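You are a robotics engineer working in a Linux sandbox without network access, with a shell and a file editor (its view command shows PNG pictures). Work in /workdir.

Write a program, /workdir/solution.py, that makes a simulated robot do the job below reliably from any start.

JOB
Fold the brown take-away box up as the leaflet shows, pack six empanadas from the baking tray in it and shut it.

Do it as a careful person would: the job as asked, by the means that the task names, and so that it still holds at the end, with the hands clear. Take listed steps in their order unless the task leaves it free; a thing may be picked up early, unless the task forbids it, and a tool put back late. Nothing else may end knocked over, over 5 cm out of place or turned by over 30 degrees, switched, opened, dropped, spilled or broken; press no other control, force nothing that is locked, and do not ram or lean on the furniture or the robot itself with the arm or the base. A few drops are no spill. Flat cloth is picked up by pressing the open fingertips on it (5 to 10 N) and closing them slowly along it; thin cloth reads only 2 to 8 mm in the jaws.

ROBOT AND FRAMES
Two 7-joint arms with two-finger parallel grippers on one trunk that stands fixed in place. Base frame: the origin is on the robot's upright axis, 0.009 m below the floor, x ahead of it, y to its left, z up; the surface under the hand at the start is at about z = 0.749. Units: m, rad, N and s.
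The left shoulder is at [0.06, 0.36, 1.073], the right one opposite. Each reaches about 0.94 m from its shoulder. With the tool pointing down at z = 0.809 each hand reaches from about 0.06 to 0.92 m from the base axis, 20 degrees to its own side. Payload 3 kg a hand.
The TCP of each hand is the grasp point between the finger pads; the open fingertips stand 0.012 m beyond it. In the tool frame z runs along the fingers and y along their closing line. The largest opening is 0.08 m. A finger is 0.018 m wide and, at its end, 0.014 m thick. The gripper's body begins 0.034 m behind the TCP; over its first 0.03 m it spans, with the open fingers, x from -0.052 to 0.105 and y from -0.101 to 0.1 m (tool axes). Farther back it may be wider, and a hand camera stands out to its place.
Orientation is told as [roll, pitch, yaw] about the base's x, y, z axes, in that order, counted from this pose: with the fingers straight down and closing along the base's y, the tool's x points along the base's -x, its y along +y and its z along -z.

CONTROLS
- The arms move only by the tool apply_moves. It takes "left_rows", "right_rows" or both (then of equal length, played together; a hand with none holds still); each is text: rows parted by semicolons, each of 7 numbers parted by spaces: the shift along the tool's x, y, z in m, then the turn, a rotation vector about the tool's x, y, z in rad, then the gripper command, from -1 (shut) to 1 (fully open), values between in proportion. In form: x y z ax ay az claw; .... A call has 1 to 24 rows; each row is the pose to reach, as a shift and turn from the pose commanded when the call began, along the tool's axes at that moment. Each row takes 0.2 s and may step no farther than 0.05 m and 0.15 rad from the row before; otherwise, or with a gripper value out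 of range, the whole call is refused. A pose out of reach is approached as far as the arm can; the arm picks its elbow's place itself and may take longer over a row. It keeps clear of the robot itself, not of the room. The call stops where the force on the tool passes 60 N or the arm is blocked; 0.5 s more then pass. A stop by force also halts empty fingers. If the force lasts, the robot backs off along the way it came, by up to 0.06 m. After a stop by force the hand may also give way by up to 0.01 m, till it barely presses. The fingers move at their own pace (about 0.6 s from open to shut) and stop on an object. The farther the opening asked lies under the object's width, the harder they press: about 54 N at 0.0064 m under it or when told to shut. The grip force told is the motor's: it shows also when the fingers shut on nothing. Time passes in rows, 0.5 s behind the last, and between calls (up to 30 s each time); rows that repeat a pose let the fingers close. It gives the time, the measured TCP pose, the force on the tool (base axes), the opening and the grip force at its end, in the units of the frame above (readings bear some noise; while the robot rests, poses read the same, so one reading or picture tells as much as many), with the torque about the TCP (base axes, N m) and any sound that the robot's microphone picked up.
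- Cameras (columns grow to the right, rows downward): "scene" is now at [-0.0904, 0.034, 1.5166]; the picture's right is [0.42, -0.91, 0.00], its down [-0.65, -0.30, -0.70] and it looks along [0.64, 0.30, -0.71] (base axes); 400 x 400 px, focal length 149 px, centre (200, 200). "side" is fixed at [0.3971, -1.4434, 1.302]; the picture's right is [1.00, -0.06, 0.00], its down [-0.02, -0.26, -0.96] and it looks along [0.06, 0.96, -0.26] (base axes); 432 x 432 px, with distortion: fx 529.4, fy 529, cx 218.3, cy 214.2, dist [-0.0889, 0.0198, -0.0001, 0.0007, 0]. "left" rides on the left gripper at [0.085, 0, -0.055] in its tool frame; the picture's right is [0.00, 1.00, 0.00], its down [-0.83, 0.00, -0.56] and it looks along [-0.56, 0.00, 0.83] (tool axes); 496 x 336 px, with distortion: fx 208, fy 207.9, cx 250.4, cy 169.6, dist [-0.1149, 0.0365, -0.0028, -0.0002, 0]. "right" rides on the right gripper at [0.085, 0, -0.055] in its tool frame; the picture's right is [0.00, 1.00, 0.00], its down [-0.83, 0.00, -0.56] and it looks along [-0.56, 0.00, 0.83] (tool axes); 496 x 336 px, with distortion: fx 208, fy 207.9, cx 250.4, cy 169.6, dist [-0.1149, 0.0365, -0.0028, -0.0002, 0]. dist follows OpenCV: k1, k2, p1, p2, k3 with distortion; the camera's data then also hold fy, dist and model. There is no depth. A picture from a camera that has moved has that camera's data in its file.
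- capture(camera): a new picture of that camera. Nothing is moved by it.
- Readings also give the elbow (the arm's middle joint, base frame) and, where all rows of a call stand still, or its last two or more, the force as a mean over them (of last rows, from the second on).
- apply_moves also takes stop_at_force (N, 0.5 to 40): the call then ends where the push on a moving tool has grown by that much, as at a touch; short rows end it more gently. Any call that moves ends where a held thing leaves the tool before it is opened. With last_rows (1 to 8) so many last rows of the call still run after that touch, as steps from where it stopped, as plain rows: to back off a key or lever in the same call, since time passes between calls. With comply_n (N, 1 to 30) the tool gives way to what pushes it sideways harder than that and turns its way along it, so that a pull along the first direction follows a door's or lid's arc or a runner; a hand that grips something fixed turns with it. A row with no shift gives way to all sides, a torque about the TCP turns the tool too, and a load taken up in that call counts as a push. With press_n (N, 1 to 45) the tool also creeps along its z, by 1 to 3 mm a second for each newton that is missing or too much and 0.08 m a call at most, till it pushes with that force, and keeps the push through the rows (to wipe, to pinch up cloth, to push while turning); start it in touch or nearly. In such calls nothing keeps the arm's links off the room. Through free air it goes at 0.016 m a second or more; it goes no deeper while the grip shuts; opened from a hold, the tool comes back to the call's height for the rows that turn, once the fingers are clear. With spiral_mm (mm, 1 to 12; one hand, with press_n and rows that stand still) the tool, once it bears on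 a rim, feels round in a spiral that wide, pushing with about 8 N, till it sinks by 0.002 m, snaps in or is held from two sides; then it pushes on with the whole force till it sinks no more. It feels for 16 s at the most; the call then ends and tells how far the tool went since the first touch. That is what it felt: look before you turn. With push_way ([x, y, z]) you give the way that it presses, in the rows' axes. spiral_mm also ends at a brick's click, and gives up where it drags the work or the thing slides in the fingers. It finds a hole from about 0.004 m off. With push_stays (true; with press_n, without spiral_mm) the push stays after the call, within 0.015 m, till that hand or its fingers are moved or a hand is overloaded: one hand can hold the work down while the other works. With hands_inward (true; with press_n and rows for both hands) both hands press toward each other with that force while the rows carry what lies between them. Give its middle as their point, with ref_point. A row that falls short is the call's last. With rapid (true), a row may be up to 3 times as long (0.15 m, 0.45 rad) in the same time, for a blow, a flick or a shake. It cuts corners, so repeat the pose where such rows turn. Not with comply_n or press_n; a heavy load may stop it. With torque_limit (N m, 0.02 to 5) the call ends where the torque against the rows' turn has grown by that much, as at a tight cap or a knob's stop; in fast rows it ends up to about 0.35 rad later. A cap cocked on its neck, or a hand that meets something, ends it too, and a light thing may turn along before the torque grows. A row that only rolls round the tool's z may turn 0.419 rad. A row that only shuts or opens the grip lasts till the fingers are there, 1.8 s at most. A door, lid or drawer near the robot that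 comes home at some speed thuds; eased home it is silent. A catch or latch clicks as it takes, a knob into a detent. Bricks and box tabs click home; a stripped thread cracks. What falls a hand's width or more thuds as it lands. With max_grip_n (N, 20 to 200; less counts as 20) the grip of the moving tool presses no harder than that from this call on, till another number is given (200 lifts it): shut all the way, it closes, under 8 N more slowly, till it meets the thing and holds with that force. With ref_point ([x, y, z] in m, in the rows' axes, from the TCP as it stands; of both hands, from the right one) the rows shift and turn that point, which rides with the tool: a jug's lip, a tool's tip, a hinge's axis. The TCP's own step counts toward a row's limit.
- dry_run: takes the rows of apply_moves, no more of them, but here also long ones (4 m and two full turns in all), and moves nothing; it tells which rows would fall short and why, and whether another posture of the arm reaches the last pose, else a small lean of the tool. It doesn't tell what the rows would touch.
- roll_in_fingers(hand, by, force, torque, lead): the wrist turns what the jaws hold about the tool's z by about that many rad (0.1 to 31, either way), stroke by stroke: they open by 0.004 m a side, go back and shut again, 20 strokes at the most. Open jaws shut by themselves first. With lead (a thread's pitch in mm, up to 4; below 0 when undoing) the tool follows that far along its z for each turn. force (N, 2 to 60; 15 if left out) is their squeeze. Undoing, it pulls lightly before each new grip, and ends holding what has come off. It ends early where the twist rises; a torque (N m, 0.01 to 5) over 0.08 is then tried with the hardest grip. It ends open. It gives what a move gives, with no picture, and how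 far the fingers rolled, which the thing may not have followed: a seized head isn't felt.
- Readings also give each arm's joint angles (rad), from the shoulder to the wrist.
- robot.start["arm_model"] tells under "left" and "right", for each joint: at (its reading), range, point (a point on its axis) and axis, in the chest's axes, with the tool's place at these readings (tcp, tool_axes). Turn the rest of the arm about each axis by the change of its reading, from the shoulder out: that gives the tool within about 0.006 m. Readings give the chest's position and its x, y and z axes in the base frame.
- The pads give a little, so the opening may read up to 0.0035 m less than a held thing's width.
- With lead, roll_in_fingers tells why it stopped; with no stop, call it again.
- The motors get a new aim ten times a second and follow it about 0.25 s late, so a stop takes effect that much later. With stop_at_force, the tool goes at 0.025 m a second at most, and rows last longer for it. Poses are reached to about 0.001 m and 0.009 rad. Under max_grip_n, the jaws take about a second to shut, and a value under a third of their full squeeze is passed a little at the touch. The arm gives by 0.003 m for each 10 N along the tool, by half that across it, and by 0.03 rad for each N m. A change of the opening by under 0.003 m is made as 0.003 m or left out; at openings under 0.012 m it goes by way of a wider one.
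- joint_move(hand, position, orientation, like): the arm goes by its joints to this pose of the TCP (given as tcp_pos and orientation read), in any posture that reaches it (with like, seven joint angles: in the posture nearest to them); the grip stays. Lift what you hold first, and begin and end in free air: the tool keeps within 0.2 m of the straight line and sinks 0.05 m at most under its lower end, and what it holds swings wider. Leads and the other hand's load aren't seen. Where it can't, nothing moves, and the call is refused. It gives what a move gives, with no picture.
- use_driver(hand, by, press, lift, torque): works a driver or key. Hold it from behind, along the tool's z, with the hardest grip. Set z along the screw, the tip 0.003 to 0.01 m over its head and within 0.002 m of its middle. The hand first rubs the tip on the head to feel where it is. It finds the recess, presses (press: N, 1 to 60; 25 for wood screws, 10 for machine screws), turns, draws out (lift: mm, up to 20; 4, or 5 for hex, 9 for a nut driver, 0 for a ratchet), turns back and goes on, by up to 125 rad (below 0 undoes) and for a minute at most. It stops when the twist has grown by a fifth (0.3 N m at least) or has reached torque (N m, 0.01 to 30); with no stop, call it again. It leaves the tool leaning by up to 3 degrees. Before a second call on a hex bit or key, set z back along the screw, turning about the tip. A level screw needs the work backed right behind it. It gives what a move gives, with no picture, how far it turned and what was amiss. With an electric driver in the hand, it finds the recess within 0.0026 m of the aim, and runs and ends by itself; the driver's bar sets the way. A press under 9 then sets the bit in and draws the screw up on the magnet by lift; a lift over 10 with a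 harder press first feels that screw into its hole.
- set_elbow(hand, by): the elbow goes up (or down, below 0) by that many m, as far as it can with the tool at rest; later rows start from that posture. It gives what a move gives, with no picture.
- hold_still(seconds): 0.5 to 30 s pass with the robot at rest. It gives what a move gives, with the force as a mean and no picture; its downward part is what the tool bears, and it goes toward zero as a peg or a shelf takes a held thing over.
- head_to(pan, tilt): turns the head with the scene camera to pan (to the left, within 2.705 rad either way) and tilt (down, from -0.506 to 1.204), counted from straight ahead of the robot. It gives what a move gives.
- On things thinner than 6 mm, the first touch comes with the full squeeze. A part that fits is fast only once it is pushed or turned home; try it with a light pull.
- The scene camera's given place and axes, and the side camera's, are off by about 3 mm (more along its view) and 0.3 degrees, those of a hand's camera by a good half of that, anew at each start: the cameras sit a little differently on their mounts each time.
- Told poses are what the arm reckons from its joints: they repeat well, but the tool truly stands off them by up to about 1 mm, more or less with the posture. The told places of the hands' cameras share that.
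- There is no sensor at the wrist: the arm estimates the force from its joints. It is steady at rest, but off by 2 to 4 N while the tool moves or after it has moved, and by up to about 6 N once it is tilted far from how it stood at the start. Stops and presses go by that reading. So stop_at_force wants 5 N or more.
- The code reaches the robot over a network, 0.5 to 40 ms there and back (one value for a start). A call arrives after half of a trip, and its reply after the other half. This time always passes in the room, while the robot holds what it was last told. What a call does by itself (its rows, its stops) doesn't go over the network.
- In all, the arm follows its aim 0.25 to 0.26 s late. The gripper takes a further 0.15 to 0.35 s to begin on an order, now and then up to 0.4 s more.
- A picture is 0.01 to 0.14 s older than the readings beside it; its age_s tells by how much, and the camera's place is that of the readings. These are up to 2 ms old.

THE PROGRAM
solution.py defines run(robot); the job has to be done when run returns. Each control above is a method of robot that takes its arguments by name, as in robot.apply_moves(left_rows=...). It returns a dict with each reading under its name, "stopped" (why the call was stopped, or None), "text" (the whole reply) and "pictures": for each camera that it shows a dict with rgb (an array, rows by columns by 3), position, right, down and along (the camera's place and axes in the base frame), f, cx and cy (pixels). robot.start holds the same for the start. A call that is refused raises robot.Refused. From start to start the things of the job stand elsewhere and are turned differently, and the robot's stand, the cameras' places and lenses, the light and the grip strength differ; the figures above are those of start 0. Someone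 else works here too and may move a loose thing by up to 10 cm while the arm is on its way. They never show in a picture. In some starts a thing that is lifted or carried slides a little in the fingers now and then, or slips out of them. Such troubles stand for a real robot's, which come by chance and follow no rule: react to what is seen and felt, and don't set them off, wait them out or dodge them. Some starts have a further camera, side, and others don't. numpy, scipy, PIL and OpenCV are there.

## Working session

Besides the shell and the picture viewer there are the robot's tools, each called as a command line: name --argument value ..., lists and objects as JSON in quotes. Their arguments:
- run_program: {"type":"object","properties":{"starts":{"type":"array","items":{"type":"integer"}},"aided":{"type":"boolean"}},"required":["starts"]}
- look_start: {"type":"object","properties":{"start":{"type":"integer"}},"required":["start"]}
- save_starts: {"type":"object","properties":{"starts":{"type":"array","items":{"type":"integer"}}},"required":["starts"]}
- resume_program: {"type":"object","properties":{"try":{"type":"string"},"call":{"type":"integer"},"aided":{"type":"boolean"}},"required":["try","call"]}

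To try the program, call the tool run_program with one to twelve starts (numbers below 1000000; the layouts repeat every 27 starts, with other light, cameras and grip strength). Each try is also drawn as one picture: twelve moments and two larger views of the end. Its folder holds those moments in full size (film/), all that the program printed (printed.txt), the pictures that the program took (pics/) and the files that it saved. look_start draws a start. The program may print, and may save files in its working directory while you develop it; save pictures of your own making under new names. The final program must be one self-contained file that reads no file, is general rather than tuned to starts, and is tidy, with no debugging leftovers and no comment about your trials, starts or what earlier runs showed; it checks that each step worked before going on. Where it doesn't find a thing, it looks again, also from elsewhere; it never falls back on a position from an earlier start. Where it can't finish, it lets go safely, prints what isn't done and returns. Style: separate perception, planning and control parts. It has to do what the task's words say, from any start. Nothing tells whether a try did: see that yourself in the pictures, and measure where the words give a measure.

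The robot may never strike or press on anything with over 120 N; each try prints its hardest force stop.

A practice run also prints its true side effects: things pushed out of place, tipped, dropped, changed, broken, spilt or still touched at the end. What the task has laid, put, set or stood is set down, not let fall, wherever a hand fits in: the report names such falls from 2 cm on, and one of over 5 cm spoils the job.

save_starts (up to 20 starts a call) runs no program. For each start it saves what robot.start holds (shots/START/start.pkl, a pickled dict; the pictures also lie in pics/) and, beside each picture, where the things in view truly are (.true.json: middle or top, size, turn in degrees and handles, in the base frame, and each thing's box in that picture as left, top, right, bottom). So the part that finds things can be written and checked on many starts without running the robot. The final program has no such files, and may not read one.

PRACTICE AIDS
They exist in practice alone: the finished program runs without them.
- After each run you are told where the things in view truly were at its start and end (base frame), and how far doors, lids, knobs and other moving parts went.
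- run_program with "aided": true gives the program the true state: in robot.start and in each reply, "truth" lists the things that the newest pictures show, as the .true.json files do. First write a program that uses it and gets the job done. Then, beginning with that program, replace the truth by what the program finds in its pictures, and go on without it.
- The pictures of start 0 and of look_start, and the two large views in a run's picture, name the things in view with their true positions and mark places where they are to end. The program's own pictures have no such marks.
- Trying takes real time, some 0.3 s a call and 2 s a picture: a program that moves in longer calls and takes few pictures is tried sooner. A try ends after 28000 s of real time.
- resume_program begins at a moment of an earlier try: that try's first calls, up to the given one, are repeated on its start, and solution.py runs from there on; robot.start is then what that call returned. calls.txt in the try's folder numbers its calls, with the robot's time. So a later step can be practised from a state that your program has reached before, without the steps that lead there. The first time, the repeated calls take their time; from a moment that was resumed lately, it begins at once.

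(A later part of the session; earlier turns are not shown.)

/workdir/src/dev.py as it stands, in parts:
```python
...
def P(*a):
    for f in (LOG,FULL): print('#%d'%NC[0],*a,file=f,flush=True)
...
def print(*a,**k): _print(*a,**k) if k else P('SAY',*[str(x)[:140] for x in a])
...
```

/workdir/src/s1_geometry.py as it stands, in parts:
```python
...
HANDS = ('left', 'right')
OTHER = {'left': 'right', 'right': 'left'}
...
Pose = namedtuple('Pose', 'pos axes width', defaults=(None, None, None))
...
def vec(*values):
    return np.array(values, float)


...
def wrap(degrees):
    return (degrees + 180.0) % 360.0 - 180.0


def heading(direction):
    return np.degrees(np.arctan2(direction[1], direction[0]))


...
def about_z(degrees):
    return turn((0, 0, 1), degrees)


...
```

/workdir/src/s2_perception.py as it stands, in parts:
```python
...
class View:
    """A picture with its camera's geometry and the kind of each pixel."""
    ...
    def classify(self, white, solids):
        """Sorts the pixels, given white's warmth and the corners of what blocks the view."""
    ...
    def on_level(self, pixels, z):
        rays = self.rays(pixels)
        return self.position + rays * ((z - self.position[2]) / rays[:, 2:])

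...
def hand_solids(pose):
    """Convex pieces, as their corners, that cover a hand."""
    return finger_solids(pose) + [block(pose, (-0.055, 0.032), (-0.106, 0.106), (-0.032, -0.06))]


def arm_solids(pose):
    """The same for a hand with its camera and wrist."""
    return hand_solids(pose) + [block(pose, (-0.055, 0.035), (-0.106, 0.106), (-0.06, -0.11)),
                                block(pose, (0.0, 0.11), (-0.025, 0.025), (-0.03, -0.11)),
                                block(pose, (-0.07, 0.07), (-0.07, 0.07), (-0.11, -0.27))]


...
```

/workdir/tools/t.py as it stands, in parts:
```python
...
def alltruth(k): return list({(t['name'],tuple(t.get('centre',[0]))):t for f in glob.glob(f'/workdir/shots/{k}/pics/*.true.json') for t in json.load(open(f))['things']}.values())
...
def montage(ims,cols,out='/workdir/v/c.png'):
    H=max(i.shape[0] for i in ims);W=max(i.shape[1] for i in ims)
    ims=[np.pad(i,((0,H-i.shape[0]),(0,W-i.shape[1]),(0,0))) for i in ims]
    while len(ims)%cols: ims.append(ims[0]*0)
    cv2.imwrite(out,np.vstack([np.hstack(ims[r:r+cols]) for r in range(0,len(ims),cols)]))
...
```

```bash
cd /workdir && cat src/base.py | head -100; cat src/e1.py; ls runs | tail -30; ls tools
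```

```text
import numpy as np, cv2, pickle, time
from scipy.spatial.transform import Rotation as Rot, Slerp
np.set_printoptions(precision=4,suppress=True,linewidth=200)
R0 = np.diag([-1.0, 1.0, -1.0])
D=np.pi/180
def ori2R(o): return Rot.from_euler('xyz', o).as_matrix() @ R0
def R2ori(R): return Rot.from_matrix(R @ R0).as_euler('xyz')
def rz(a): return Rot.from_rotvec([0,0,a]).as_matrix()
def ry(a): return Rot.from_rotvec([0,a,0]).as_matrix()
def rx(a): return Rot.from_rotvec([a,0,0]).as_matrix()
def V(*a): return np.array(a,float)
class Bot:
    """poses are in a work frame (c, Z); widths in m"""
    def __init__(s, robot):
        s.r=robot; s.last=robot.start; s.cmd={}; s.w={}; s.c=np.zeros(3); s.Z=np.eye(3); s.n=0; s.pics=[]; s.ang={}
        for h in ('left','right'):
            s.sync(h); s.w[h]=min(0.08,max(0,s.last[h+'_width']))
    def measb(s,h): return np.array(s.last[h+'_tcp_pos']), ori2R(s.last[h+'_orientation'])
    def loc(s,pr): return s.Z.T@(pr[0]-s.c), s.Z.T@pr[1]
    def meas(s,h): return s.loc(s.measb(h))
    def at(s,h): return s.loc(s.cmd[h])
    def F(s,h): return s.Z.T@np.array(s.last[h+'_wrist_force'])
    def sync(s,h): s.cmd[h]=s.measb(h)
    def play(s,step=0.04,rstep=0.14,opts={},**paths):
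        n=len(next(iter(paths.values()))); seq={h:[] for h in paths}
        cur={h:(*s.cmd[h],s.w[h]) for h in paths}
        for i in range(n):
            nxt={}; m=1
            for h,P in paths.items():
                p,R,w=(list(P[i])+[None,None])[:3]
                p=cur[h][0] if p is None else s.c+s.Z@np.array(p,float); R=cur[h][1] if R is None else s.Z@R; w=cur[h][2] if w is None else w
                rv=Rot.from_matrix(cur[h][1].T@R).as_rotvec(); nxt[h]=(p,R,w,rv)
                m=max(m,int(np.ceil(max(np.linalg.norm(p-cur[h][0])/step,np.linalg.norm(rv)/rstep))))
            for h in paths:
                p,R,w,rv=nxt[h]; p0,Ra,w0=cur[h]
                seq[h]+=[(p0+(p-p0)*k/m,Ra@Rot.from_rotvec(rv*k/m).as_matrix(),w) for k in range(1,m+1)]
                cur[h]=(p,R,w)
        N=len(next(iter(seq.values())))
        for i in range(0,N,24):
            kw={}
            for h in paths:
                a,A=s.cmd[h]
                kw[h+'_rows']=';'.join(' '.join('%.5f'%v for v in [*(A.T@(q-a)),*Rot.from_matrix(A.T@Q).as_rotvec(),np.clip(w/0.04-1,-1,1)]) for q,Q,w in seq[h][i:i+24])
            s.last=s.r.apply_moves(**kw,**opts); s.n+=1
            for h in paths:
                q,Q,w=seq[h][i:i+24][-1]; s.cmd[h]=(q,Q); s.w[h]=w
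            std=('time','chest','head','stops so','hardest')+tuple(h+k for h in ('left','right') for k in ('_tcp','_ori','_wrist_force:','_moment','_width','_grip','_joint','_elbow','_mean',' joints allow'))
            extra=[l for l in s.last['text'].split('\n') if not l.startswith(std)]
            if extra: print('   #%d'%s.n,' / '.join(extra).replace('the force on the tool changed by as much as was asked; the commanded pose now lies on the row','touch')[:260])
            for h in paths:
                e=np.linalg.norm(s.measb(h)[0]-s.cmd[h][0])
                if not s.last['stopped'] and 'press_n' not in opts and e>0.009+np.linalg.norm(s.F(h))*0.0007:
                    s.log('SHORT',h); raise SystemExit
            if s.last['stopped'] or 'press_n' in opts:
                for h in paths: s.sync(h)
            if s.last['stopped']: break
        return s.last
    def go(s,h,p,R=None,w=None,step=0.04,**opts):
        return s.play(step=step,opts=opts,**{h:[(p,R,w)]})
    def snap(s,*cams):
        for c in cams:
            r=s.r.capture(camera=c); s.n+=1; s.pics.append(r['pictures'][c])
            if 'truth' in r: s.last['truth']=r['truth']
    def log(s,tag,*hs):
        o='#%d %s '%(s.n,tag)
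        for h in hs: o+='%s p%s e%s F%s w%.1f '%(h[0],np.round(s.meas(h)[0]*1e3,1),np.round((s.meas(h)[0]-s.at(h)[0])*1e3,1),np.round(s.F(h),1),s.last[h+'_width']*1e3)
        print(o+s.tstr())
    def tstr(s):
        o=[]
        for t in s.last.get('truth',[]):
            if t['name']=='brown take-away box':
                v='box%s y%.0f t%s'%(np.round(s.Z.T@(np.array(t['centre'])-s.c)*1e3).astype(int),t['yaw'],t['tilt'])
                if s.ang.get('box')!=v: o.append(v)
                s.ang['box']=v
            if 'now' in t:
                n=''.join(x[0] for x in t['name'][20:].split()).upper()
                if abs(s.ang.get(n,0)-t['now'])>0.5: o.append('%s=%.0f'%(n,t['now']))
                s.ang[n]=t['now']
        return ' '.join(o)
def boxframe(truth):
    b=[t for t in truth if t['name']=='brown take-away box'][0]
    return np.array(b['centre']), rz(np.radians(b['yaw']+180))
TIP=V(0,0,0.012)
def tip(p,R,off=TIP): return np.array(p,float)-R@off
PIV={'right side':(-0.106,0),'left side':(0.106,0),'back wall':(0,-0.1057),'front wall':(0,0.1056)}
PIVF={'lid':(0,-0.158),'lid flap':(0,-0.361),'right lid wing':(-0.1025,-0.2597),'left lid wing':(0.1025,-0.2597)}
def truebox(b,flat=True):
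    A=[];B=[]
    for t in b.last['truth']:
        n=t['name'][20:]
        if t['name']=='brown take-away box': A.append((0,0));B.append(t['centre'][:2]); y0=(t['yaw']+180)*D
        P=PIV.get(n) or (flat and PIVF.get(n))
        if P: A.append(P);B.append(t['pivot'][:2])
    A=np.array(A);B=np.array(B); a=A-A.mean(0);c=B-B.mean(0)
    w=0.01
    y=np.arctan2((a[:,0]*c[:,1]-a[:,1]*c[:,0]).sum()+w*np.sin(y0),(a*c).sum()+w*np.cos(y0))
    b.Z=rz(y); b.c=np.r_[B.mean(0)-b.Z[:2,:2]@A.mean(0),b.c[2]]
T=0.0024; FT=0.014
LOG=open('log.txt','w')
NC=[0]
def P(*a): print('#%d'%NC[0],*a,file=LOG,flush=True)
class Count:
    def __init__(s,r,n=0): s.r=r; s.start=r.start; NC[0]=n
    def __getattr__(s,k):
        def f(**kw): NC[0]+=1; return getattr(s.r,k)(**kw)
        return f
def ang(b,name):
    if name=='roll': return ang(b,'wall top')+ang(b,'inner wall')
    for t in b.last['truth']:
        if t['name'][20:]==name: return t['now']*D
    return np.nan
class Stroke:
    def __init__(s,b,h,name,hinge,out,L,yaw,verbose=1):
        s.b,s.h,s.name,s.hinge,s.L,s.v=b,h,name,hinge,L,verbose
        s.u=V(np.cos(out),np.sin(out),0); s.ax=np.cross(V(0,0,1),-s.u)
        s.R1=rz(yaw)@R0; s.s=np.sign(s.R1[:,1]@-s.u)
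    def pose(s,th,w,pr):
        R=Rot.from_rotvec(s.ax*th).as_matrix()@s.R1
        return (V(*s.hinge,T-pr)-s.u*s.uA-R@V(0,s.s*(w/2+FT),0.012),R,w)
    def rep(s,tag,lvl=1):
        b,h,L,u=s.b,s.h,s.L,s.u
        if lvl>s.v and not b.last['stopped']: return
        p,R=b.meas(h); wm=b.last[h+'_width']; bx=[t for t in b.last['truth'] if t['name']=='brown take-away box'][0]
        sh=(b.Z.T@(np.array(bx['centre'])-b.c))@u
        th=np.arcsin(-s.s*R[2,1]); A=p+R@V(0,s.s*wm/2,0.012); B=p+R@V(0,-s.s*wm/2,0.012); f=ang(b,s.name)
        E=V(*s.hinge,T/2)+u*(sh+L*np.cos(f))+V(0,0,L*np.sin(f)); e=E-B
        P('%-5s th%.1f phi%.0f w%.1f g%.0f Fz%.0f M%.2f a%.0f gap%.0f h%.1f sh%.0f'%(tag,th/D,f/D,wm*1e3,b.last[h+'_grip_force'],b.F(h)[2],s.M(),((V(*s.hinge,0)-A)@u+sh)*1e3,e@R[:,1]*s.s*1e3,-e@R[:,2]*1e3,sh*1e3),b.last['stopped'] or '')
    def mv(s,*p,**k): s.b.play(**k,**{s.h:list(p)})
    def look(s):
        b,h=s.b,s.h; truebox(b); s.uA=0.03
        s.mv((b.at(h)[0]*[1,1,0]+[0,0,0.14],),s.pose(0,0.08,-0.13)); b.snap(h); truebox(b)
        return ang(b,s.name)
    def M(s): return -(s.b.Z.T@np.array(s.b.last[s.h+'_moment']))@s.ax
    def th(s): return np.arcsin(-s.s*s.b.meas(s.h)[1][2,1])
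    def g(s): return s.b.last[s.h+'_grip_force']
    def step(s,th,pr):
        w=s.b.last[s.h+'_width']-0.0032; s.mv(*[s.pose(th,w,pr)]*3); s.rep('step',2); return w
    def stick(s,phi0,thmax=33,Fz=30,gap=0.004,hold=3):
        b,L=s.b,s.L
        a=0.079-gap-L*np.cos(phi0); w=0.079; s.uA=a+FT
        flat=L*np.sin(phi0)<0.003
        th=-2*D if flat else 3*D; pr=0.013
        P('--- stick',s.name,'phi0 %.0f a %.0f'%(phi0/D,a*1e3))
        s.mv(s.pose(th,w,-0.06),s.pose(th,w,-0.006)); s.mv(s.pose(th,w,pr),step=0.003); s.rep('press',2)
        if flat:
            t0=s.th()
            for i in range(8):
                th+=(1.5 if i==0 else 0.5)*D; pr+=np.clip((Fz-b.F(s.h)[2])*0.0002,-0.001,0.002); s.mv(s.pose(th,w,pr)); s.rep('lean',2)
                if s.th()-t0>0.2*D: break
            th-=s.th()-t0+0.7*D; s.mv(s.pose(th,w,pr)); s.rep('back',2)
        for i in range(5):
            w=s.step(th,pr)
            if s.g()>8: break
        while th<thmax*D-1e-6:
            th+=(7 if th<2*D else 3)*D; pr+=np.clip((Fz-b.F(s.h)[2])*0.0002,-0.001,0.002)
            s.mv(s.pose(th,w,pr)); s.rep('tilt',2)
            n=0
            while s.g()<10 and n<2: w=s.step(th,pr); n+=1
            if s.g()<2: break
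        b.last=b.r.hold_still(seconds=hold); s.rep('held')
        s.off(th,w)
    def off(s,th,w):
        p,R,_=s.pose(th,w,-0.002)
        s.mv((p,R,w),(p,R,w),(p,R,w),(p+[0,0,0.002],R,0.08),(p+[0,0,0.002],R,0.08),(p+[0,0,0.002],R,0.08),(p+[0,0,0.01]+s.u*0.01,R,0.08),(p+[0,0,0.08]+s.u*0.02,R,0.08)); s.rep('off')
    def fold(s,phi0,phi1,Fz=28,gap=0.005,hold=5,thend=25,amax=0.05):
        b,L=s.b,s.L
        th0=np.clip(np.arcsin((L*np.sin(phi0)-0.028)/0.094),0*D,20*D)
        s.uA=min(amax+FT,(0.079-gap+FT-L*np.cos(phi0-th0))/np.cos(th0)); w=0.079; pr=0.013
        P('--- fold',s.name,'phi0 %.0f a %.0f'%(phi0/D,(s.uA-FT)*1e3))
        s.mv(s.pose(th0,w,-0.06),s.pose(th0,w,-0.006)); s.mv(s.pose(th0,w,pr),step=0.003); s.rep('press',2)
        rows=[]; path=[]
        phis=np.arange(phi0,phi1+0.01,0.5*D)
        for phi in phis:
            th=np.clip(0.6*(phi-(45 if L>0.046 else 70)*D),th0,thend*D); d=phi-th
            hh=s.uA*np.sin(th)+(0.018 if d<np.pi/2 else 0.001)
            wn=s.uA*np.cos(th)+min(L,hh/np.sin(d))*np.cos(d)+T/2/np.sin(d)*(hh/np.sin(d)<L)-FT-0.001
            while w-wn>0.0036 or phi==phis[-1] and w-wn>0.0015:
                w-=0.0036
                rows+=[s.pose(th,w,pr)]*2; path.append((th,w,phi))
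                if len(rows)>=6 or phi==phis[-1]:
                    s.mv(*rows); rows=[]; s.rep('f%.0f'%(phi/D),2)
                    pr+=np.clip((Fz-b.F(s.h)[2])*0.0002,-0.002,0.002)
        if rows: s.mv(*rows)
        b.last=b.r.hold_still(seconds=hold); s.rep('held')
        back=[q for q in path[::-1] if q[2]>0.68*(phi1-13*D)-10*D]
        s.mv(*[s.pose(th,w,pr*0.5) for th,w,_ in back]); s.rep('back',2)
        s.off(*back[-1][:2])
    def run(s,target,end):
        for i in range(5):
            f=s.look()
            if f>target*D: break
            if s.L*np.sin(f)<0.022: s.stick(f)
            else: s.fold(f,end*D); break

def up(b,h,z=0.14): b.go(h,b.at(h)[0]*[1,1,0]+[0,0,max(z,b.at(h)[0][2])])
def hold(b,h,x,y,yaw,pr=0.012,w=0.079):
    R=rz(yaw*D)@R0; up(b,h)
    b.play(**{h:[(tip((x,y,0.13),R),R,w),(tip((x,y,T+0.005),R),R,w)]}); b.go(h,tip((x,y,T-pr),R),R,step=0.003)
def angs(b): return ' '.join('%s=%.0f'%(''.join(x[0] for x in t['name'][20:].split()).upper(),t['now']) for t in b.last['truth'] if 'now' in t and abs(t['now'])>0.6)+''.join(' box%s y%.0f t%s'%(np.round(b.Z.T@(np.array(t['centre'])-b.c)*1e3).astype(int),t['yaw'],t['tilt']) for t in b.last['truth'] if t['name']=='brown take-away box')
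def rep(b,h,tag): P(tag,'F',np.round(b.F(h)).astype(int),'w%.1f g%.0f'%(b.last[h+'_width']*1e3,b.last[h+'_grip_force']),angs(b),(b.last['stopped'] or '')[:90])
def ear(b,h,sx,sy,yaw,psi=28,z=0.025,v=False):
    truebox(b); R=rz(yaw*D)@R0
    def Q(p,q,w=79,z=z): return (tip((sx*(0.106-(p-w/2)/1e3),sy*(0.103+q/1e3),z),R),R,w/1e3)
    def mv(*a,step=0.006): b.play(step=step,**{h:list(a)})
    up(b,h); mv(Q(-26+79,45,z=0.12),step=0.04); b.snap(h); mv(Q(-26+79,45,z=0.014),step=0.03)
    mv(Q(79,45,z=0.014),Q(22+79,35,z=0.016)); v and rep(b,h,'ear a')
    mv(*[Q(36+79,10,z=0.018)]*6); v and rep(b,h,'ear b')
    mv(Q(36+79,62),Q(32,62,44),step=0.02); v and rep(b,h,'ear b2')
    mv(Q(32,12,44),Q(26,8,38)); v and rep(b,h,'ear b3')
    mv(Q(26,-28,38)); v and rep(b,h,'ear c')
    w=2.6+37*np.tan(psi*D)
    mv(Q(w-3,-28,w),*[Q(w-3,-28,w)]*22); rep(b,h,'ear d')
    mv(Q(26,-28,38),Q(26,-28,38),Q(26,-28,38),Q(26,22,38)); mv(Q(26,22,38,0.12),step=0.03); rep(b,h,'ear e')
def rep2(b,h,tag): P(tag,'F',np.round(b.F(h)).astype(int),angs(b),(b.last['stopped'] or '')[:90],*[l for l in b.last['text'].split('\n') if 'heard' in l])
def lidpt(a1,a2,r,n,x=0):
    """point r along lid from lid hinge, n off the lid's inner face"""
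    H=V(x,-0.1057-0.0523*np.cos(a1*D),T/2+0.0523*np.sin(a1*D)); a=(a1+a2)*D
    return H+r*V(0,-np.cos(a),np.sin(a))+n*V(0,np.sin(a),np.cos(a))
def lift_lid(b):
    truebox(b); R=rz(-90*D)@R0
    b.play(left=[(tip((-0.106,0.06,0.13),R),R,0.04),(tip((-0.106,0.06,0.025),R),R,0.04)]); b.play(left=[(None,None,0)],opts=dict(max_grip_n=20)); rep(b,'left','held')
    def G(a,w,n=0.032):
        return (lidpt(a,0,0.155,n,-0.1025),rx(-(a-18)*D)@rz(90*D)@R0,w)
    h='right'; up(b,h); b.play(right=[G(0,0.04,0.13),G(0,0.04)]); b.play(right=[G(0,0)],opts=dict(max_grip_n=20)); rep(b,h,'held'); b.snap('scene')
    for a in (10,30,55):
        b.play(right=[G(a-10,0),G(a-5,0),G(a,0)],step=0.01); rep2(b,h,'lift %d'%a)
    b.last=b.r.hold_still(seconds=4)
    b.play(right=[G(a,0) for a in (45,35,25)],step=0.01); rep2(b,h,'back')
    b.play(right=[G(25,0.04)]); p,R,_=G(25,0); b.play(right=[(p-R[:,2]*0.06,)]); rep2(b,h,'free')
def pack(b,h='left'):
    truebox(b); b.snap('scene'); E=[t for t in b.last['truth'] if t['name']=='empanada']; W=0.041
    E.sort(key=lambda t:t['centre'][1]); P(len(E))
    for t,(x,y) in zip(E,[(0.051,0.072),(0.051,-0.075),(-0.051,0.072),(-0.051,-0.075),(0.051,0),(-0.051,0)]):
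        p=b.Z.T@(np.array(t['centre'])-b.c)*[1,1,0]; R=b.Z.T@rz((t['yaw']-180)*D)@R0
        b.play(left=[(p+[0,0,0.1],R,0.055),(p+[0,0,0.0045+0.012+0.006],R,0.055)],opts=dict(max_grip_n=200))
        w=W-0.0004
        for i in range(4):
            b.play(left=[(None,None,w)]*4)
            if b.last[h+'_grip_force']>2.5: break
            b.play(left=[(None,None,w+0.005)]); w-=0.0008
        g=b.last[h+'_grip_force']; y0=np.clip(y,-0.035,0.035)
        for q in ((p+[0,0,0.09],R),(V(x,y0,0.09),R0),(V(x,y0,0.0235),R0)):
            while b.play(left=[q],step=0.015)['stopped']: pass
        rep2(b,h,'placed g%.1f'%g)
        b.play(left=[(None,None,W+0.005)]*3); s=np.sign(y)
        b.play(left=[(V(x,y0,0.048),)],step=0.015)
        if s:
            y1=y0-s*(W/2+0.02)
            b.play(left=[(V(x,y1,0.048),None,0)]*6+[(V(x,y1,0.0235),),(V(x,y-s*(W/2+0.014),0.0235),),(V(x,y-s*(W/2+0.018),0.0235),)],step=0.008)
        b.play(left=[(b.at(h)[0]*[1,1,0]+[0,0,0.1],)]); b.snap(h)
    for t in b.last['truth']:
        if t['name']=='empanada': P(np.round(b.Z.T@(np.array(t['centre'])-b.c)*1e3),t['yaw'],t['tilt'])
def GL(a1,a2,gap=0):
    a=a1+a2; d=np.interp(a,(10,40,120),(0.014,0.022,0.03))
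    lam=np.interp(a,(8,22,70,110,180),(33,50,45,45,5)); R=rx(lam*D)@rz(90*D)@R0
    if lam+a<90: return (lidpt(a1,a2,0.204+gap,-T/2)-R@V(-0.009,0,0.012-d),R,0.06)
    return (lidpt(a1,a2,0.204-d,-T/2-gap)-R@V(-0.009 if lam+a<180 else 0.009,0,0.012),R,0.06)
031_start13
032_start13
033_start13
034_start13
035_start13
036_start13
037_start13
038_start13
039_start13
040_start13
041_start13
042_start13
043_start13
045_start1
046_start1
046_start21
046_start3
046_start7
047_start21
048_start21
049_start21
050_start21
051_start1
051_start10
051_start21
051_start3
051_start6
052_start10
053_start10
054_start10
build.py
c.py
ed.py
f.sh
l.sh
lay.py
lays.py
m.py
ov.py
t.py
```

View /workdir/start0/pics/000_scene.png

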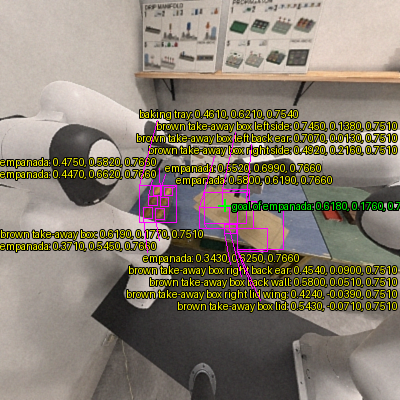

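```bash
cd /workdir && cat >> tools/t.py <<'E'
def loadview(f):
    d=pickle.load(open(f,'rb')); v=View({**d['pic'],'rgb':cv2.imdecode(d['pic']['rgb'],1)}); v.position=d['position']; P={h:Pose(*p) for h,p in d['poses'].items()}; c=d['cam']
    if c in HANDS: v.classify(d['white'],hand_solids(P[c])+arm_solids(P[OTHER[c]]))
    else: v.classify(np.median(v.warmth),arm_solids(P['left'])+arm_solids(P['right']))
    v.d=d; v.poses=P; v.raw=cv2.imdecode(d['pic']['rgb'],1)[:,:,::-1].copy(); return v
def runviews(r): return sorted(glob.glob(f'/workdir/runs/{r}/view*.pkl'))
E
python - <<'E'
exec(open('tools/t.py').read())
ims=[]
for k in (6,21):
    for f in runviews(f'051_start{k}')[-3:]:
        v=loadview(f); ims.append(v.raw)
montage(ims,3)
print([t for t in v.d['truth'] if t['name'] in('empanada','baking tray')][:3])
print([t for t in v.d['truth'] if 'goal' in t['name']][:3])
E
```

```text
[{'name': 'empanada', 'centre': [0.677, 0.636, 0.753], 'size': [0.083, 0.042, 0.023], 'yaw': 13.0, 'tilt': 0, 'foot_top_z': [0.741, 0.764]}, {'name': 'empanada', 'centre': [0.57, 0.605, 0.753], 'size': [0.083, 0.042, 0.023], 'yaw': 18.0, 'tilt': 0, 'foot_top_z': [0.741, 0.764]}, {'name': 'empanada', 'centre': [0.699, 0.562, 0.753], 'size': [0.083, 0.042, 0.023], 'yaw': 20.0, 'tilt': 0, 'foot_top_z': [0.741, 0.764]}]
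[]
```

View /workdir/v/c.png

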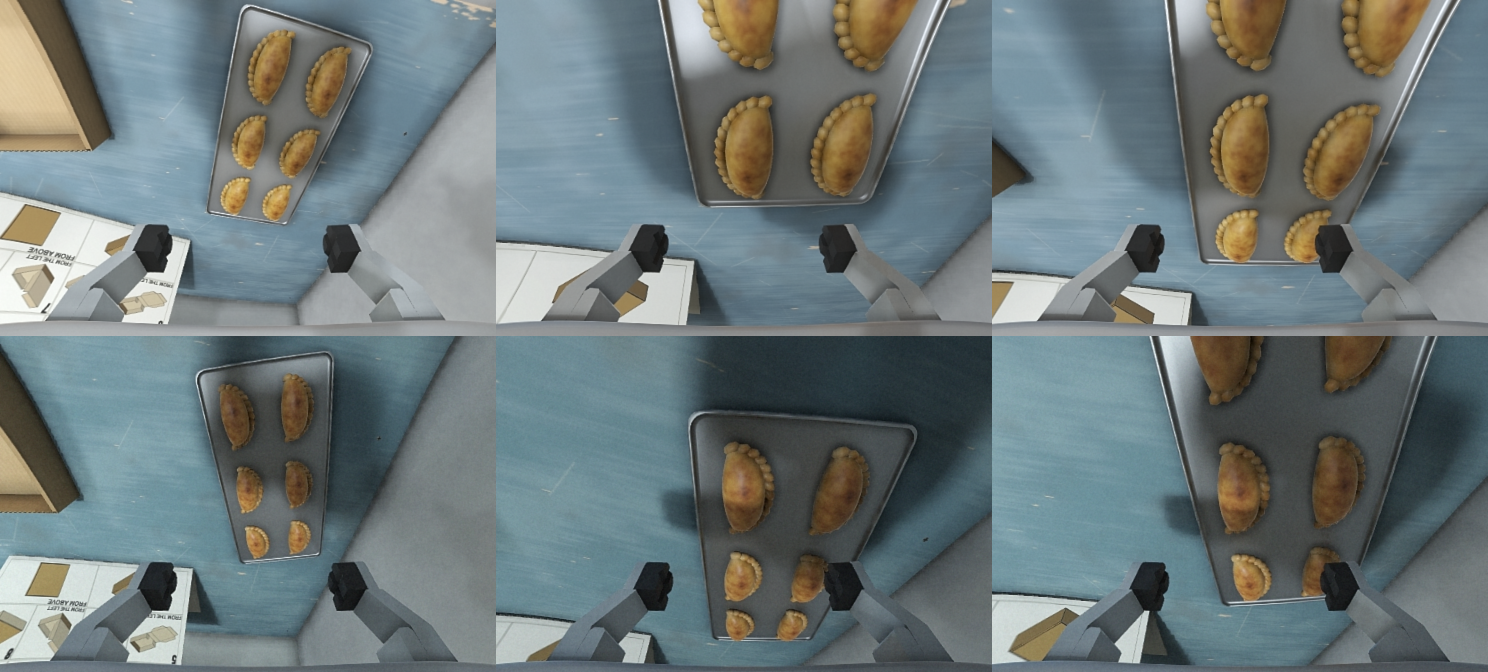

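```bash
cd /workdir && cat > /tmp/a.py <<'E'
exec(open('tools/t.py').read())
for k in (1,3,6,10,21):
    for f in runviews(f'051_start{k}')[-3:]:
        v=loadview(f); T=[t for t in v.d['truth'] if t['name']=='empanada']; z=v.d['box']['z']
        if not T or v.d['cam']!='left': continue
        m=(v.warmth>0.45)&v.seen
        cs,_=cv2.findContours(ndimage.binary_opening(m).astype(np.uint8),cv2.RETR_EXTERNAL,cv2.CHAIN_APPROX_NONE)
        print(k,f[-8:],'tcp h %.3f'%(v.poses['left'].pos[2]-z),T[0]['size'],'foot %.4f'%(T[0]['foot_top_z'][0]-z))
        for c in cs:
            if len(c)<40: continue
            p=v.on_level(c[:,0]+.5,z+0.0115)[:,:2]
            (cx,cy),(a,b),an=cv2.minAreaRect((p*1e3).astype(np.float32))
            if a<b: a,b,an=b,a,an+90
            M=cv2.moments((p*1e3).astype(np.float32)); pa=np.degrees(0.5*np.arctan2(2*M['mu11'],M['mu20']-M['mu02']))
            q=p@about_z(pa)[:2,:2]; mid=about_z(pa)[:2,:2]@(q.max(0)+q.min(0))/2; sz=np.ptp(q,axis=0)*1e3
            t=min(T,key=lambda t:np.hypot(t['centre'][0]-cx/1e3,t['centre'][1]-cy/1e3))
            e=(mid-t['centre'][:2])@about_z(t['yaw'])[:2,:2]*1e3
            if np.linalg.norm(e)<20 and c.min()>1: print('   e',np.round(e,1),'size',np.round(sz,1),'dyaw %.1f rect %.1f'%(wrap(2*(pa-t['yaw']))/2,wrap(2*(an-t['yaw']))/2),'off',np.round((mid-v.position[:2])*1e3), 'yaw',t['yaw'], 'cen %.1f'%((vec(M['m10'],M['m01'])/M['m00']-mid*1e3)@about_z(t['yaw'])[:2,1]))
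E
python /tmp/a.py
```

```text
1 0339.pkl tcp h 0.241 [0.092, 0.046, 0.022] foot 0.0037
   e [ 1.4 -1.3] size [93.8 44. ] dyaw -1.5 rect -2.1 off [249.  82.] yaw -20.0 cen -1.9
   e [ 0.9 -0.6] size [92.8 45.9] dyaw -1.5 rect 0.6 off [226.  10.] yaw -13.0 cen -1.6
   e [ 0.8 -0.8] size [93.3 45.7] dyaw -0.4 rect 3.6 off [153. 112.] yaw -15.0 cen -1.8
   e [ 1.5 -1.6] size [91.9 46.4] dyaw -1.8 rect -3.4 off [130.  38.] yaw -22.0 cen -1.2
   e [ 2.  -1.3] size [92.3 45.5] dyaw -1.6 rect -1.8 off [ 58. 141.] yaw -19.0 cen -1.9
   e [ 1.4 -0.3] size [91.8 46.6] dyaw -0.9 rect 2.3 off [35. 69.] yaw -14.0 cen -1.6
1 0341.pkl tcp h 0.100 [0.092, 0.046, 0.022] foot 0.0037
   e [ 0.8 -1.5] size [94.1 46.6] dyaw -0.7 rect 0.1 off [104.  51.] yaw -20.0 cen -2.1
   e [ 1.4 -0.6] size [94.4 47.1] dyaw -1.7 rect 4.0 off [ 82. -21.] yaw -13.0 cen -1.8
1 0343.pkl tcp h 0.100 [0.092, 0.046, 0.022] foot 0.0037
   e [-0.2 -0.4] size [93.1 46.3] dyaw -2.5 rect -4.5 off [172. -63.] yaw -13.0 cen -1.5
   e [ 0.6 -0.6] size [92.9 46.6] dyaw -1.9 rect -0.5 off [ 76. -33.] yaw -22.0 cen -1.6
3 0225.pkl tcp h 0.241 [0.092, 0.046, 0.022] foot 0.0039
   e [-0.5  0.3] size [91.3 46. ] dyaw -0.8 rect -1.9 off [273.  56.] yaw -22.0 cen -1.7
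   e [-1.3  0.8] size [91.7 45.7] dyaw -1.2 rect -1.3 off [246. -18.] yaw -15.0 cen -1.6
   e [-0.7 -0.1] size [92.2 46.3] dyaw -0.2 rect 4.1 off [169.  92.] yaw -17.0 cen -1.9
   e [ 0.4 -0.2] size [91.5 47. ] dyaw -1.8 rect -1.0 off [143.  18.] yaw -24.0 cen -1.2
   e [0.5 0.4] size [91.5 45.5] dyaw -1.6 rect -2.0 off [ 67. 128.] yaw -21.0 cen -1.5
   e [0.2 0.8] size [91.6 46.3] dyaw -1.3 rect -1.6 off [41. 55.] yaw -16.0 cen -1.6
3 0227.pkl tcp h 0.102 [0.092, 0.046, 0.022] foot 0.0039
   e [ 0.1 -0.5] size [93.5 47.1] dyaw -1.1 rect 0.2 off [108.  53.] yaw -22.0 cen -2.0
   e [-0.9  0.3] size [91.7 46.9] dyaw -1.8 rect 0.1 off [ 81. -20.] yaw -15.0 cen -1.8
3 0229.pkl tcp h 0.100 [0.092, 0.046, 0.022] foot 0.0039
   e [0.3 0. ] size [96.1 45.9] dyaw -2.8 rect -3.8 off [183. -70.] yaw -15.0 cen -1.5
   e [-0.  -8.2] size [96.4 29.6] dyaw 1.9 rect -2.0 off [205.  -4.] yaw -22.0 cen -4.6
   e [0.9 0.1] size [92.8 46.3] dyaw -1.5 rect -3.9 off [ 79. -34.] yaw -24.0 cen -1.6
   e [ 0.8 -0.5] size [94.3 46.6] dyaw -1.2 rect 1.0 off [106.  40.] yaw -17.0 cen -2.2
6 0600.pkl tcp h 0.240 [0.094, 0.047, 0.024] foot 0.0030
   e [1.2 2.1] size [90.7 46.6] dyaw 0.3 rect 9.2 off [271.  54.] yaw 171.0 cen -1.7
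   e [2.3 2.4] size [91.6 45.3] dyaw -1.1 rect -3.4 off [253. -23.] yaw 166.0 cen -1.8
   e [1.  1.5] size [91.9 47.9] dyaw -0.3 rect 2.6 off [163.  78.] yaw 163.0 cen -1.7
   e [1.7 1.6] size [91.9 46.3] dyaw -1.0 rect -2.7 off [145.   1.] yaw 170.0 cen -1.7
   e [0.5 1.4] size [91.6 47.7] dyaw -0.9 rect 1.8 off [ 54. 102.] yaw 172.0 cen -1.6
   e [0.2 0.6] size [92.4 47.2] dyaw -1.4 rect 0.9 off [38. 25.] yaw 165.0 cen -1.8
6 0602.pkl tcp h 0.099 [0.094, 0.047, 0.024] foot 0.0030
   e [2.2 1.6] size [92.9 46.6] dyaw -1.6 rect 3.9 off [ 80. -23.] yaw 166.0 cen -1.7
   e [0.7 1.6] size [93.1 49.5] dyaw -0.1 rect 4.8 off [98. 54.] yaw 171.0 cen -1.7
6 0604.pkl tcp h 0.099 [0.094, 0.047, 0.024] foot 0.0030
   e [-1.8  9.9] size [95.2 30.5] dyaw 8.3 rect 8.4 off [209.  27.] yaw 171.0 cen -1.0
   e [2.7 1.3] size [97.  44.9] dyaw -0.7 rect 3.7 off [190. -40.] yaw 166.0 cen -1.7
   e [1.  0.3] size [92.7 50.5] dyaw 0.2 rect 3.7 off [100.  60.] yaw 163.0 cen -1.6
   e [1.5 0.4] size [93.8 46.4] dyaw -1.3 rect 1.1 off [ 83. -17.] yaw 170.0 cen -1.8
10 0492.pkl tcp h 0.240 [0.084, 0.042, 0.023] foot 0.0036
   e [ 1.4 -1.5] size [83.7 38.4] dyaw -0.9 rect -1.4 off [278.  21.] yaw -174.0 cen -1.7
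   e [ 0.9 -1.9] size [83.7 40. ] dyaw 0.5 rect -2.8 off [266. 100.] yaw -169.0 cen -1.1
   e [ 1.9 -1.2] size [81.5 41.5] dyaw -0.9 rect -0.1 off [164.   4.] yaw -170.0 cen -1.7
   e [ 1.5 -1.9] size [81.8 41.3] dyaw 0.2 rect 4.5 off [154.  83.] yaw -177.0 cen -1.3
   e [ 0.9 -0.8] size [82.3 40.7] dyaw -0.8 rect -2.6 off [ 53. -13.] yaw -175.0 cen -2.0
   e [ 0.9 -0.5] size [83.8 41.8] dyaw -0.2 rect -1.3 off [41. 66.] yaw -168.0 cen -1.8
10 0494.pkl tcp h 0.100 [0.084, 0.042, 0.023] foot 0.0036
   e [18.4 -4.1] size [62.  42.2] dyaw -8.9 rect -2.0 off [291.  40.] yaw -174.0 cen 1.6
   e [9.1 0.9] size [73.1 40.5] dyaw 8.0 rect 13.3 off [289. 114.] yaw -169.0 cen -2.0
   e [-8.6 12. ] size [69.4 14.2] dyaw 13.8 rect 13.5 off [195.  88.] yaw -177.0 cen 0.0
   e [-0.9 -1.1] size [91.2 41.3] dyaw -0.3 rect -1.2 off [197.  22.] yaw -170.0 cen -1.8
   e [ 1.2 -0.7] size [84.2 42.3] dyaw -0.5 rect 1.9 off [83.  6.] yaw -175.0 cen -1.5
   e [ 0.2 -1.3] size [84.6 44.6] dyaw 1.4 rect 3.5 off [72. 85.] yaw -168.0 cen -1.3
10 0496.pkl tcp h 0.101 [0.084, 0.042, 0.023] foot 0.0036
   e [-3.7  8.5] size [84.6 23.9] dyaw 10.5 rect 10.5 off [191. 102.] yaw -169.0 cen -0.5
   e [ 1.3 -0.5] size [86.3 41.2] dyaw 0.6 rect 3.6 off [197.  31.] yaw -174.0 cen -1.5
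   e [ 0.6 -1.5] size [83.7 46.4] dyaw 1.6 rect 5.0 off [73. 95.] yaw -177.0 cen -1.3
   e [ 1.  -0.5] size [84.3 42.4] dyaw -0.3 rect 2.8 off [84. 14.] yaw -170.0 cen -1.6
21 0655.pkl tcp h 0.240 [0.083, 0.042, 0.023] foot 0.0028
   e [ 1.5 -0.6] size [83.6 42.5] dyaw -1.6 rect 1.4 off [271.  55.] yaw 20.0 cen -1.4
   e [ 1.2 -0.1] size [84.2 41.4] dyaw -0.2 rect -4.5 off [248. 130.] yaw 13.0 cen -1.7
   e [ 1.3 -0.1] size [83.5 39.9] dyaw -0.8 rect -4.5 off [162.  24.] yaw 11.0 cen -1.2
   e [ 0.5 -1.2] size [83.1 39.8] dyaw 0.6 rect 0.8 off [141.  98.] yaw 18.0 cen -1.5
   e [ 2.  -0.4] size [82.1 42.8] dyaw -1.0 rect 7.6 off [56. -7.] yaw 19.0 cen -1.3
   e [ 2. -1.] size [81.9 40.4] dyaw -0.4 rect -1.5 off [34. 66.] yaw 14.0 cen -1.4
21 0657.pkl tcp h 0.100 [0.083, 0.042, 0.023] foot 0.0028
   e [-7.4 -1.1] size [73.9 42.4] dyaw 7.7 rect 3.1 off [266. 164.] yaw 13.0 cen -0.2
   e [-7.5 -1. ] size [74.9 42.6] dyaw 1.3 rect -4.4 off [288.  89.] yaw 20.0 cen -0.4
   e [ 2.3 -5.2] size [92.4 33. ] dyaw 5.9 rect 8.9 off [169. 132.] yaw 18.0 cen -1.0
   e [3.4 0.4] size [92.  41.6] dyaw -0.6 rect -0.5 off [190.  62.] yaw 11.0 cen -1.8
   e [ 1.2 -1.1] size [84.1 41.6] dyaw 0.5 rect 0.7 off [ 59. 103.] yaw 14.0 cen -1.8
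   e [ 1.6 -0.8] size [84.4 41.6] dyaw -0.9 rect -3.6 off [81. 30.] yaw 19.0 cen -1.3
21 0659.pkl tcp h 0.100 [0.083, 0.042, 0.023] foot 0.0028
   e [ 2.  -0.1] size [88.  42.3] dyaw -2.1 rect -4.7 off [194.  50.] yaw 20.0 cen -1.4
   e [  1.8 -12.3] size [87.5 15.4] dyaw 4.8 rect 5.9 off [175. 111.] yaw 13.0 cen -0.7
   e [1.8 0.5] size [84.2 42. ] dyaw -1.0 rect -3.7 off [86. 18.] yaw 11.0 cen -1.7
   e [ 1.  -0.9] size [84.1 41.7] dyaw 0.2 rect -1.9 off [65. 92.] yaw 18.0 cen -1.7
```

```bash
cd /workdir && cat > /tmp/a.py <<'E'
exec(open('tools/t.py').read())
for k in list(range(40)):
    try: T=alltruth(k)
    except Exception as e: continue
    E=[t for t in T if t['name']=='empanada']; tr=[t for t in T if t['name']=='baking tray']
    if not E or not tr: print(k,'none'); continue
    tr=tr[0]; R=about_z(tr['yaw'])[:2,:2]
    q=np.array([(np.array(e['centre'][:2])-tr['centre'][:2])@R for e in E])
    far=max(E,key=lambda e:np.hypot(e['centre'][0]-.06,e['centre'][1]-.36))
    print(k,tr['size'],E[0]['size'],'rimgap %.0f'%((tr['size'][1]/2-np.abs(q[:,1]).max()-E[0]['size'][1]/2)*1e3),'ymax %.2f'%max(e['centre'][1] for e in E),'far %.3f az %.0f yaw %.0f'%(np.hypot(far['centre'][0]-.06,far['centre'][1]-.36),heading(np.array(far['centre'][:2])-(.06,.36)),far['yaw']),'near %.2f'%min(np.hypot(e['centre'][0]-.06,e['centre'][1]-.36) for e in E),len(E))
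E
python /tmp/a.py; grep -n "leant" runs/051_start1/log.txt | cut -c1-250; ls runs/051_start1 | head -20
```

```text
0 [0.185, 0.344, 0.009] [0.094, 0.047, 0.025] rimgap 37 ymax 0.70 far 0.597 az 35 yaw -158 near 0.36 6
1 [0.167, 0.311, 0.009] [0.092, 0.046, 0.022] rimgap 31 ymax 0.53 far 0.657 az 10 yaw -20 near 0.44 6
2 [0.167, 0.317, 0.009] [0.088, 0.044, 0.024] rimgap 34 ymax 0.56 far 0.672 az 10 yaw 157 near 0.47 6
3 [0.172, 0.34, 0.009] [0.092, 0.046, 0.022] rimgap 37 ymax 0.46 far 0.666 az 2 yaw -22 near 0.43 6
4 [0.179, 0.323, 0.008] [0.089, 0.045, 0.022] rimgap 35 ymax 0.32 far 0.667 az -13 yaw 151 near 0.44 6
5 [0.168, 0.354, 0.009] [0.09, 0.045, 0.024] rimgap 40 ymax 0.63 far 0.663 az 20 yaw -129 near 0.44 6
6 none
7 none
8 [0.186, 0.329, 0.009] [0.091, 0.046, 0.022] rimgap 35 ymax 0.54 far 0.637 az 16 yaw -175 near 0.41 6
9 none
10 [0.174, 0.353, 0.01] [0.084, 0.042, 0.023] rimgap 41 ymax 0.59 far 0.543 az 25 yaw -169 near 0.30 6
11 [0.173, 0.312, 0.009] [0.097, 0.048, 0.025] rimgap 31 ymax 0.43 far 0.755 az 2 yaw 170 near 0.54 6
12 none
13 none
14 none
15 [0.176, 0.349, 0.008] [0.094, 0.047, 0.024] rimgap 38 ymax 0.54 far 0.738 az 13 yaw -5 near 0.50 6
16 none
17 [0.167, 0.344, 0.009] [0.092, 0.046, 0.021] rimgap 37 ymax 0.54 far 0.615 az 17 yaw -165 near 0.39 6
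18 [0.175, 0.331, 0.008] [0.093, 0.046, 0.023] rimgap 35 ymax 0.58 far 0.684 az 14 yaw -132 near 0.47 6
19 [0.176, 0.312, 0.01] [0.093, 0.046, 0.022] rimgap 32 ymax 0.37 far 0.811 az -10 yaw -50 near 0.60 6
20 [0.165, 0.336, 0.009] [0.089, 0.045, 0.024] rimgap 37 ymax 0.42 far 0.680 az -1 yaw -178 near 0.46 6
21 [0.169, 0.347, 0.008] [0.083, 0.042, 0.023] rimgap 39 ymax 0.64 far 0.676 az 24 yaw 13 near 0.45 6
22 [0.176, 0.361, 0.009] [0.096, 0.048, 0.022] rimgap 40 ymax 0.73 far 0.545 az 42 yaw 111 near 0.41 6
23 [0.184, 0.34, 0.009] [0.09, 0.045, 0.022] rimgap 38 ymax 0.55 far 0.658 az 15 yaw 176 near 0.42 6
24 none
25 [0.186, 0.31, 0.01] [0.094, 0.047, 0.025] rimgap 31 ymax 0.60 far 0.614 az 23 yaw -161 near 0.41 6
26 [0.17, 0.343, 0.009] [0.088, 0.044, 0.022] rimgap 38 ymax 0.66 far 0.573 az 32 yaw 25 near 0.35 6
27 [0.185, 0.344, 0.009] [0.094, 0.047, 0.025] rimgap 37 ymax 0.70 far 0.597 az 35 yaw -158 near 0.36 6
28 [0.167, 0.311, 0.009] [0.092, 0.046, 0.022] rimgap 31 ymax 0.53 far 0.657 az 10 yaw -20 near 0.44 6
29 none
30 [0.172, 0.34, 0.009] [0.092, 0.046, 0.022] rimgap 37 ymax 0.46 far 0.666 az 2 yaw -22 near 0.43 6
31 [0.179, 0.323, 0.008] [0.089, 0.045, 0.022] rimgap 35 ymax 0.32 far 0.667 az -13 yaw 151 near 0.44 6
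32 [0.168, 0.354, 0.009] [0.09, 0.045, 0.024] rimgap 40 ymax 0.63 far 0.663 az 20 yaw -129 near 0.44 6
33 none
34 [0.188, 0.33, 0.01] [0.096, 0.048, 0.024] rimgap 34 ymax 0.43 far 0.837 az -0 yaw 28 near 0.61 6
35 none
36 none
37 [0.174, 0.353, 0.01] [0.084, 0.042, 0.023] rimgap 41 ymax 0.59 far 0.543 az 25 yaw -169 near 0.30 6
38 none
39 none
37:#316 ! travel 781 the left forearm leant on something, up to 48 N stopped in row 9 (left hand): the arm was blocked (forearm on something outside);  hardest press of base, trunk or arm so far: 44 N
40:#319 ! travel 781 the left forearm leant on something, up to 83 N stopped in row 6 (left hand): the arm was blocked (forearm on something outside);  hardest press of base, trunk or arm so far: 79 N
47:#335 ! travel 781 the left forearm leant on something, up to 28 N stopped in row 12 (left hand): the arm was blocked; 
calls.txt
film
film.png
full.txt
log.txt
pics
printed.txt
solution.py
state0007.pkl
state0075.pkl
state0175.pkl
state0201.pkl
state0227.pkl
state0287.pkl
state0315.pkl
view0001.pkl
view0002.pkl
view0003.pkl
view0006.pkl
view0007.pkl
```

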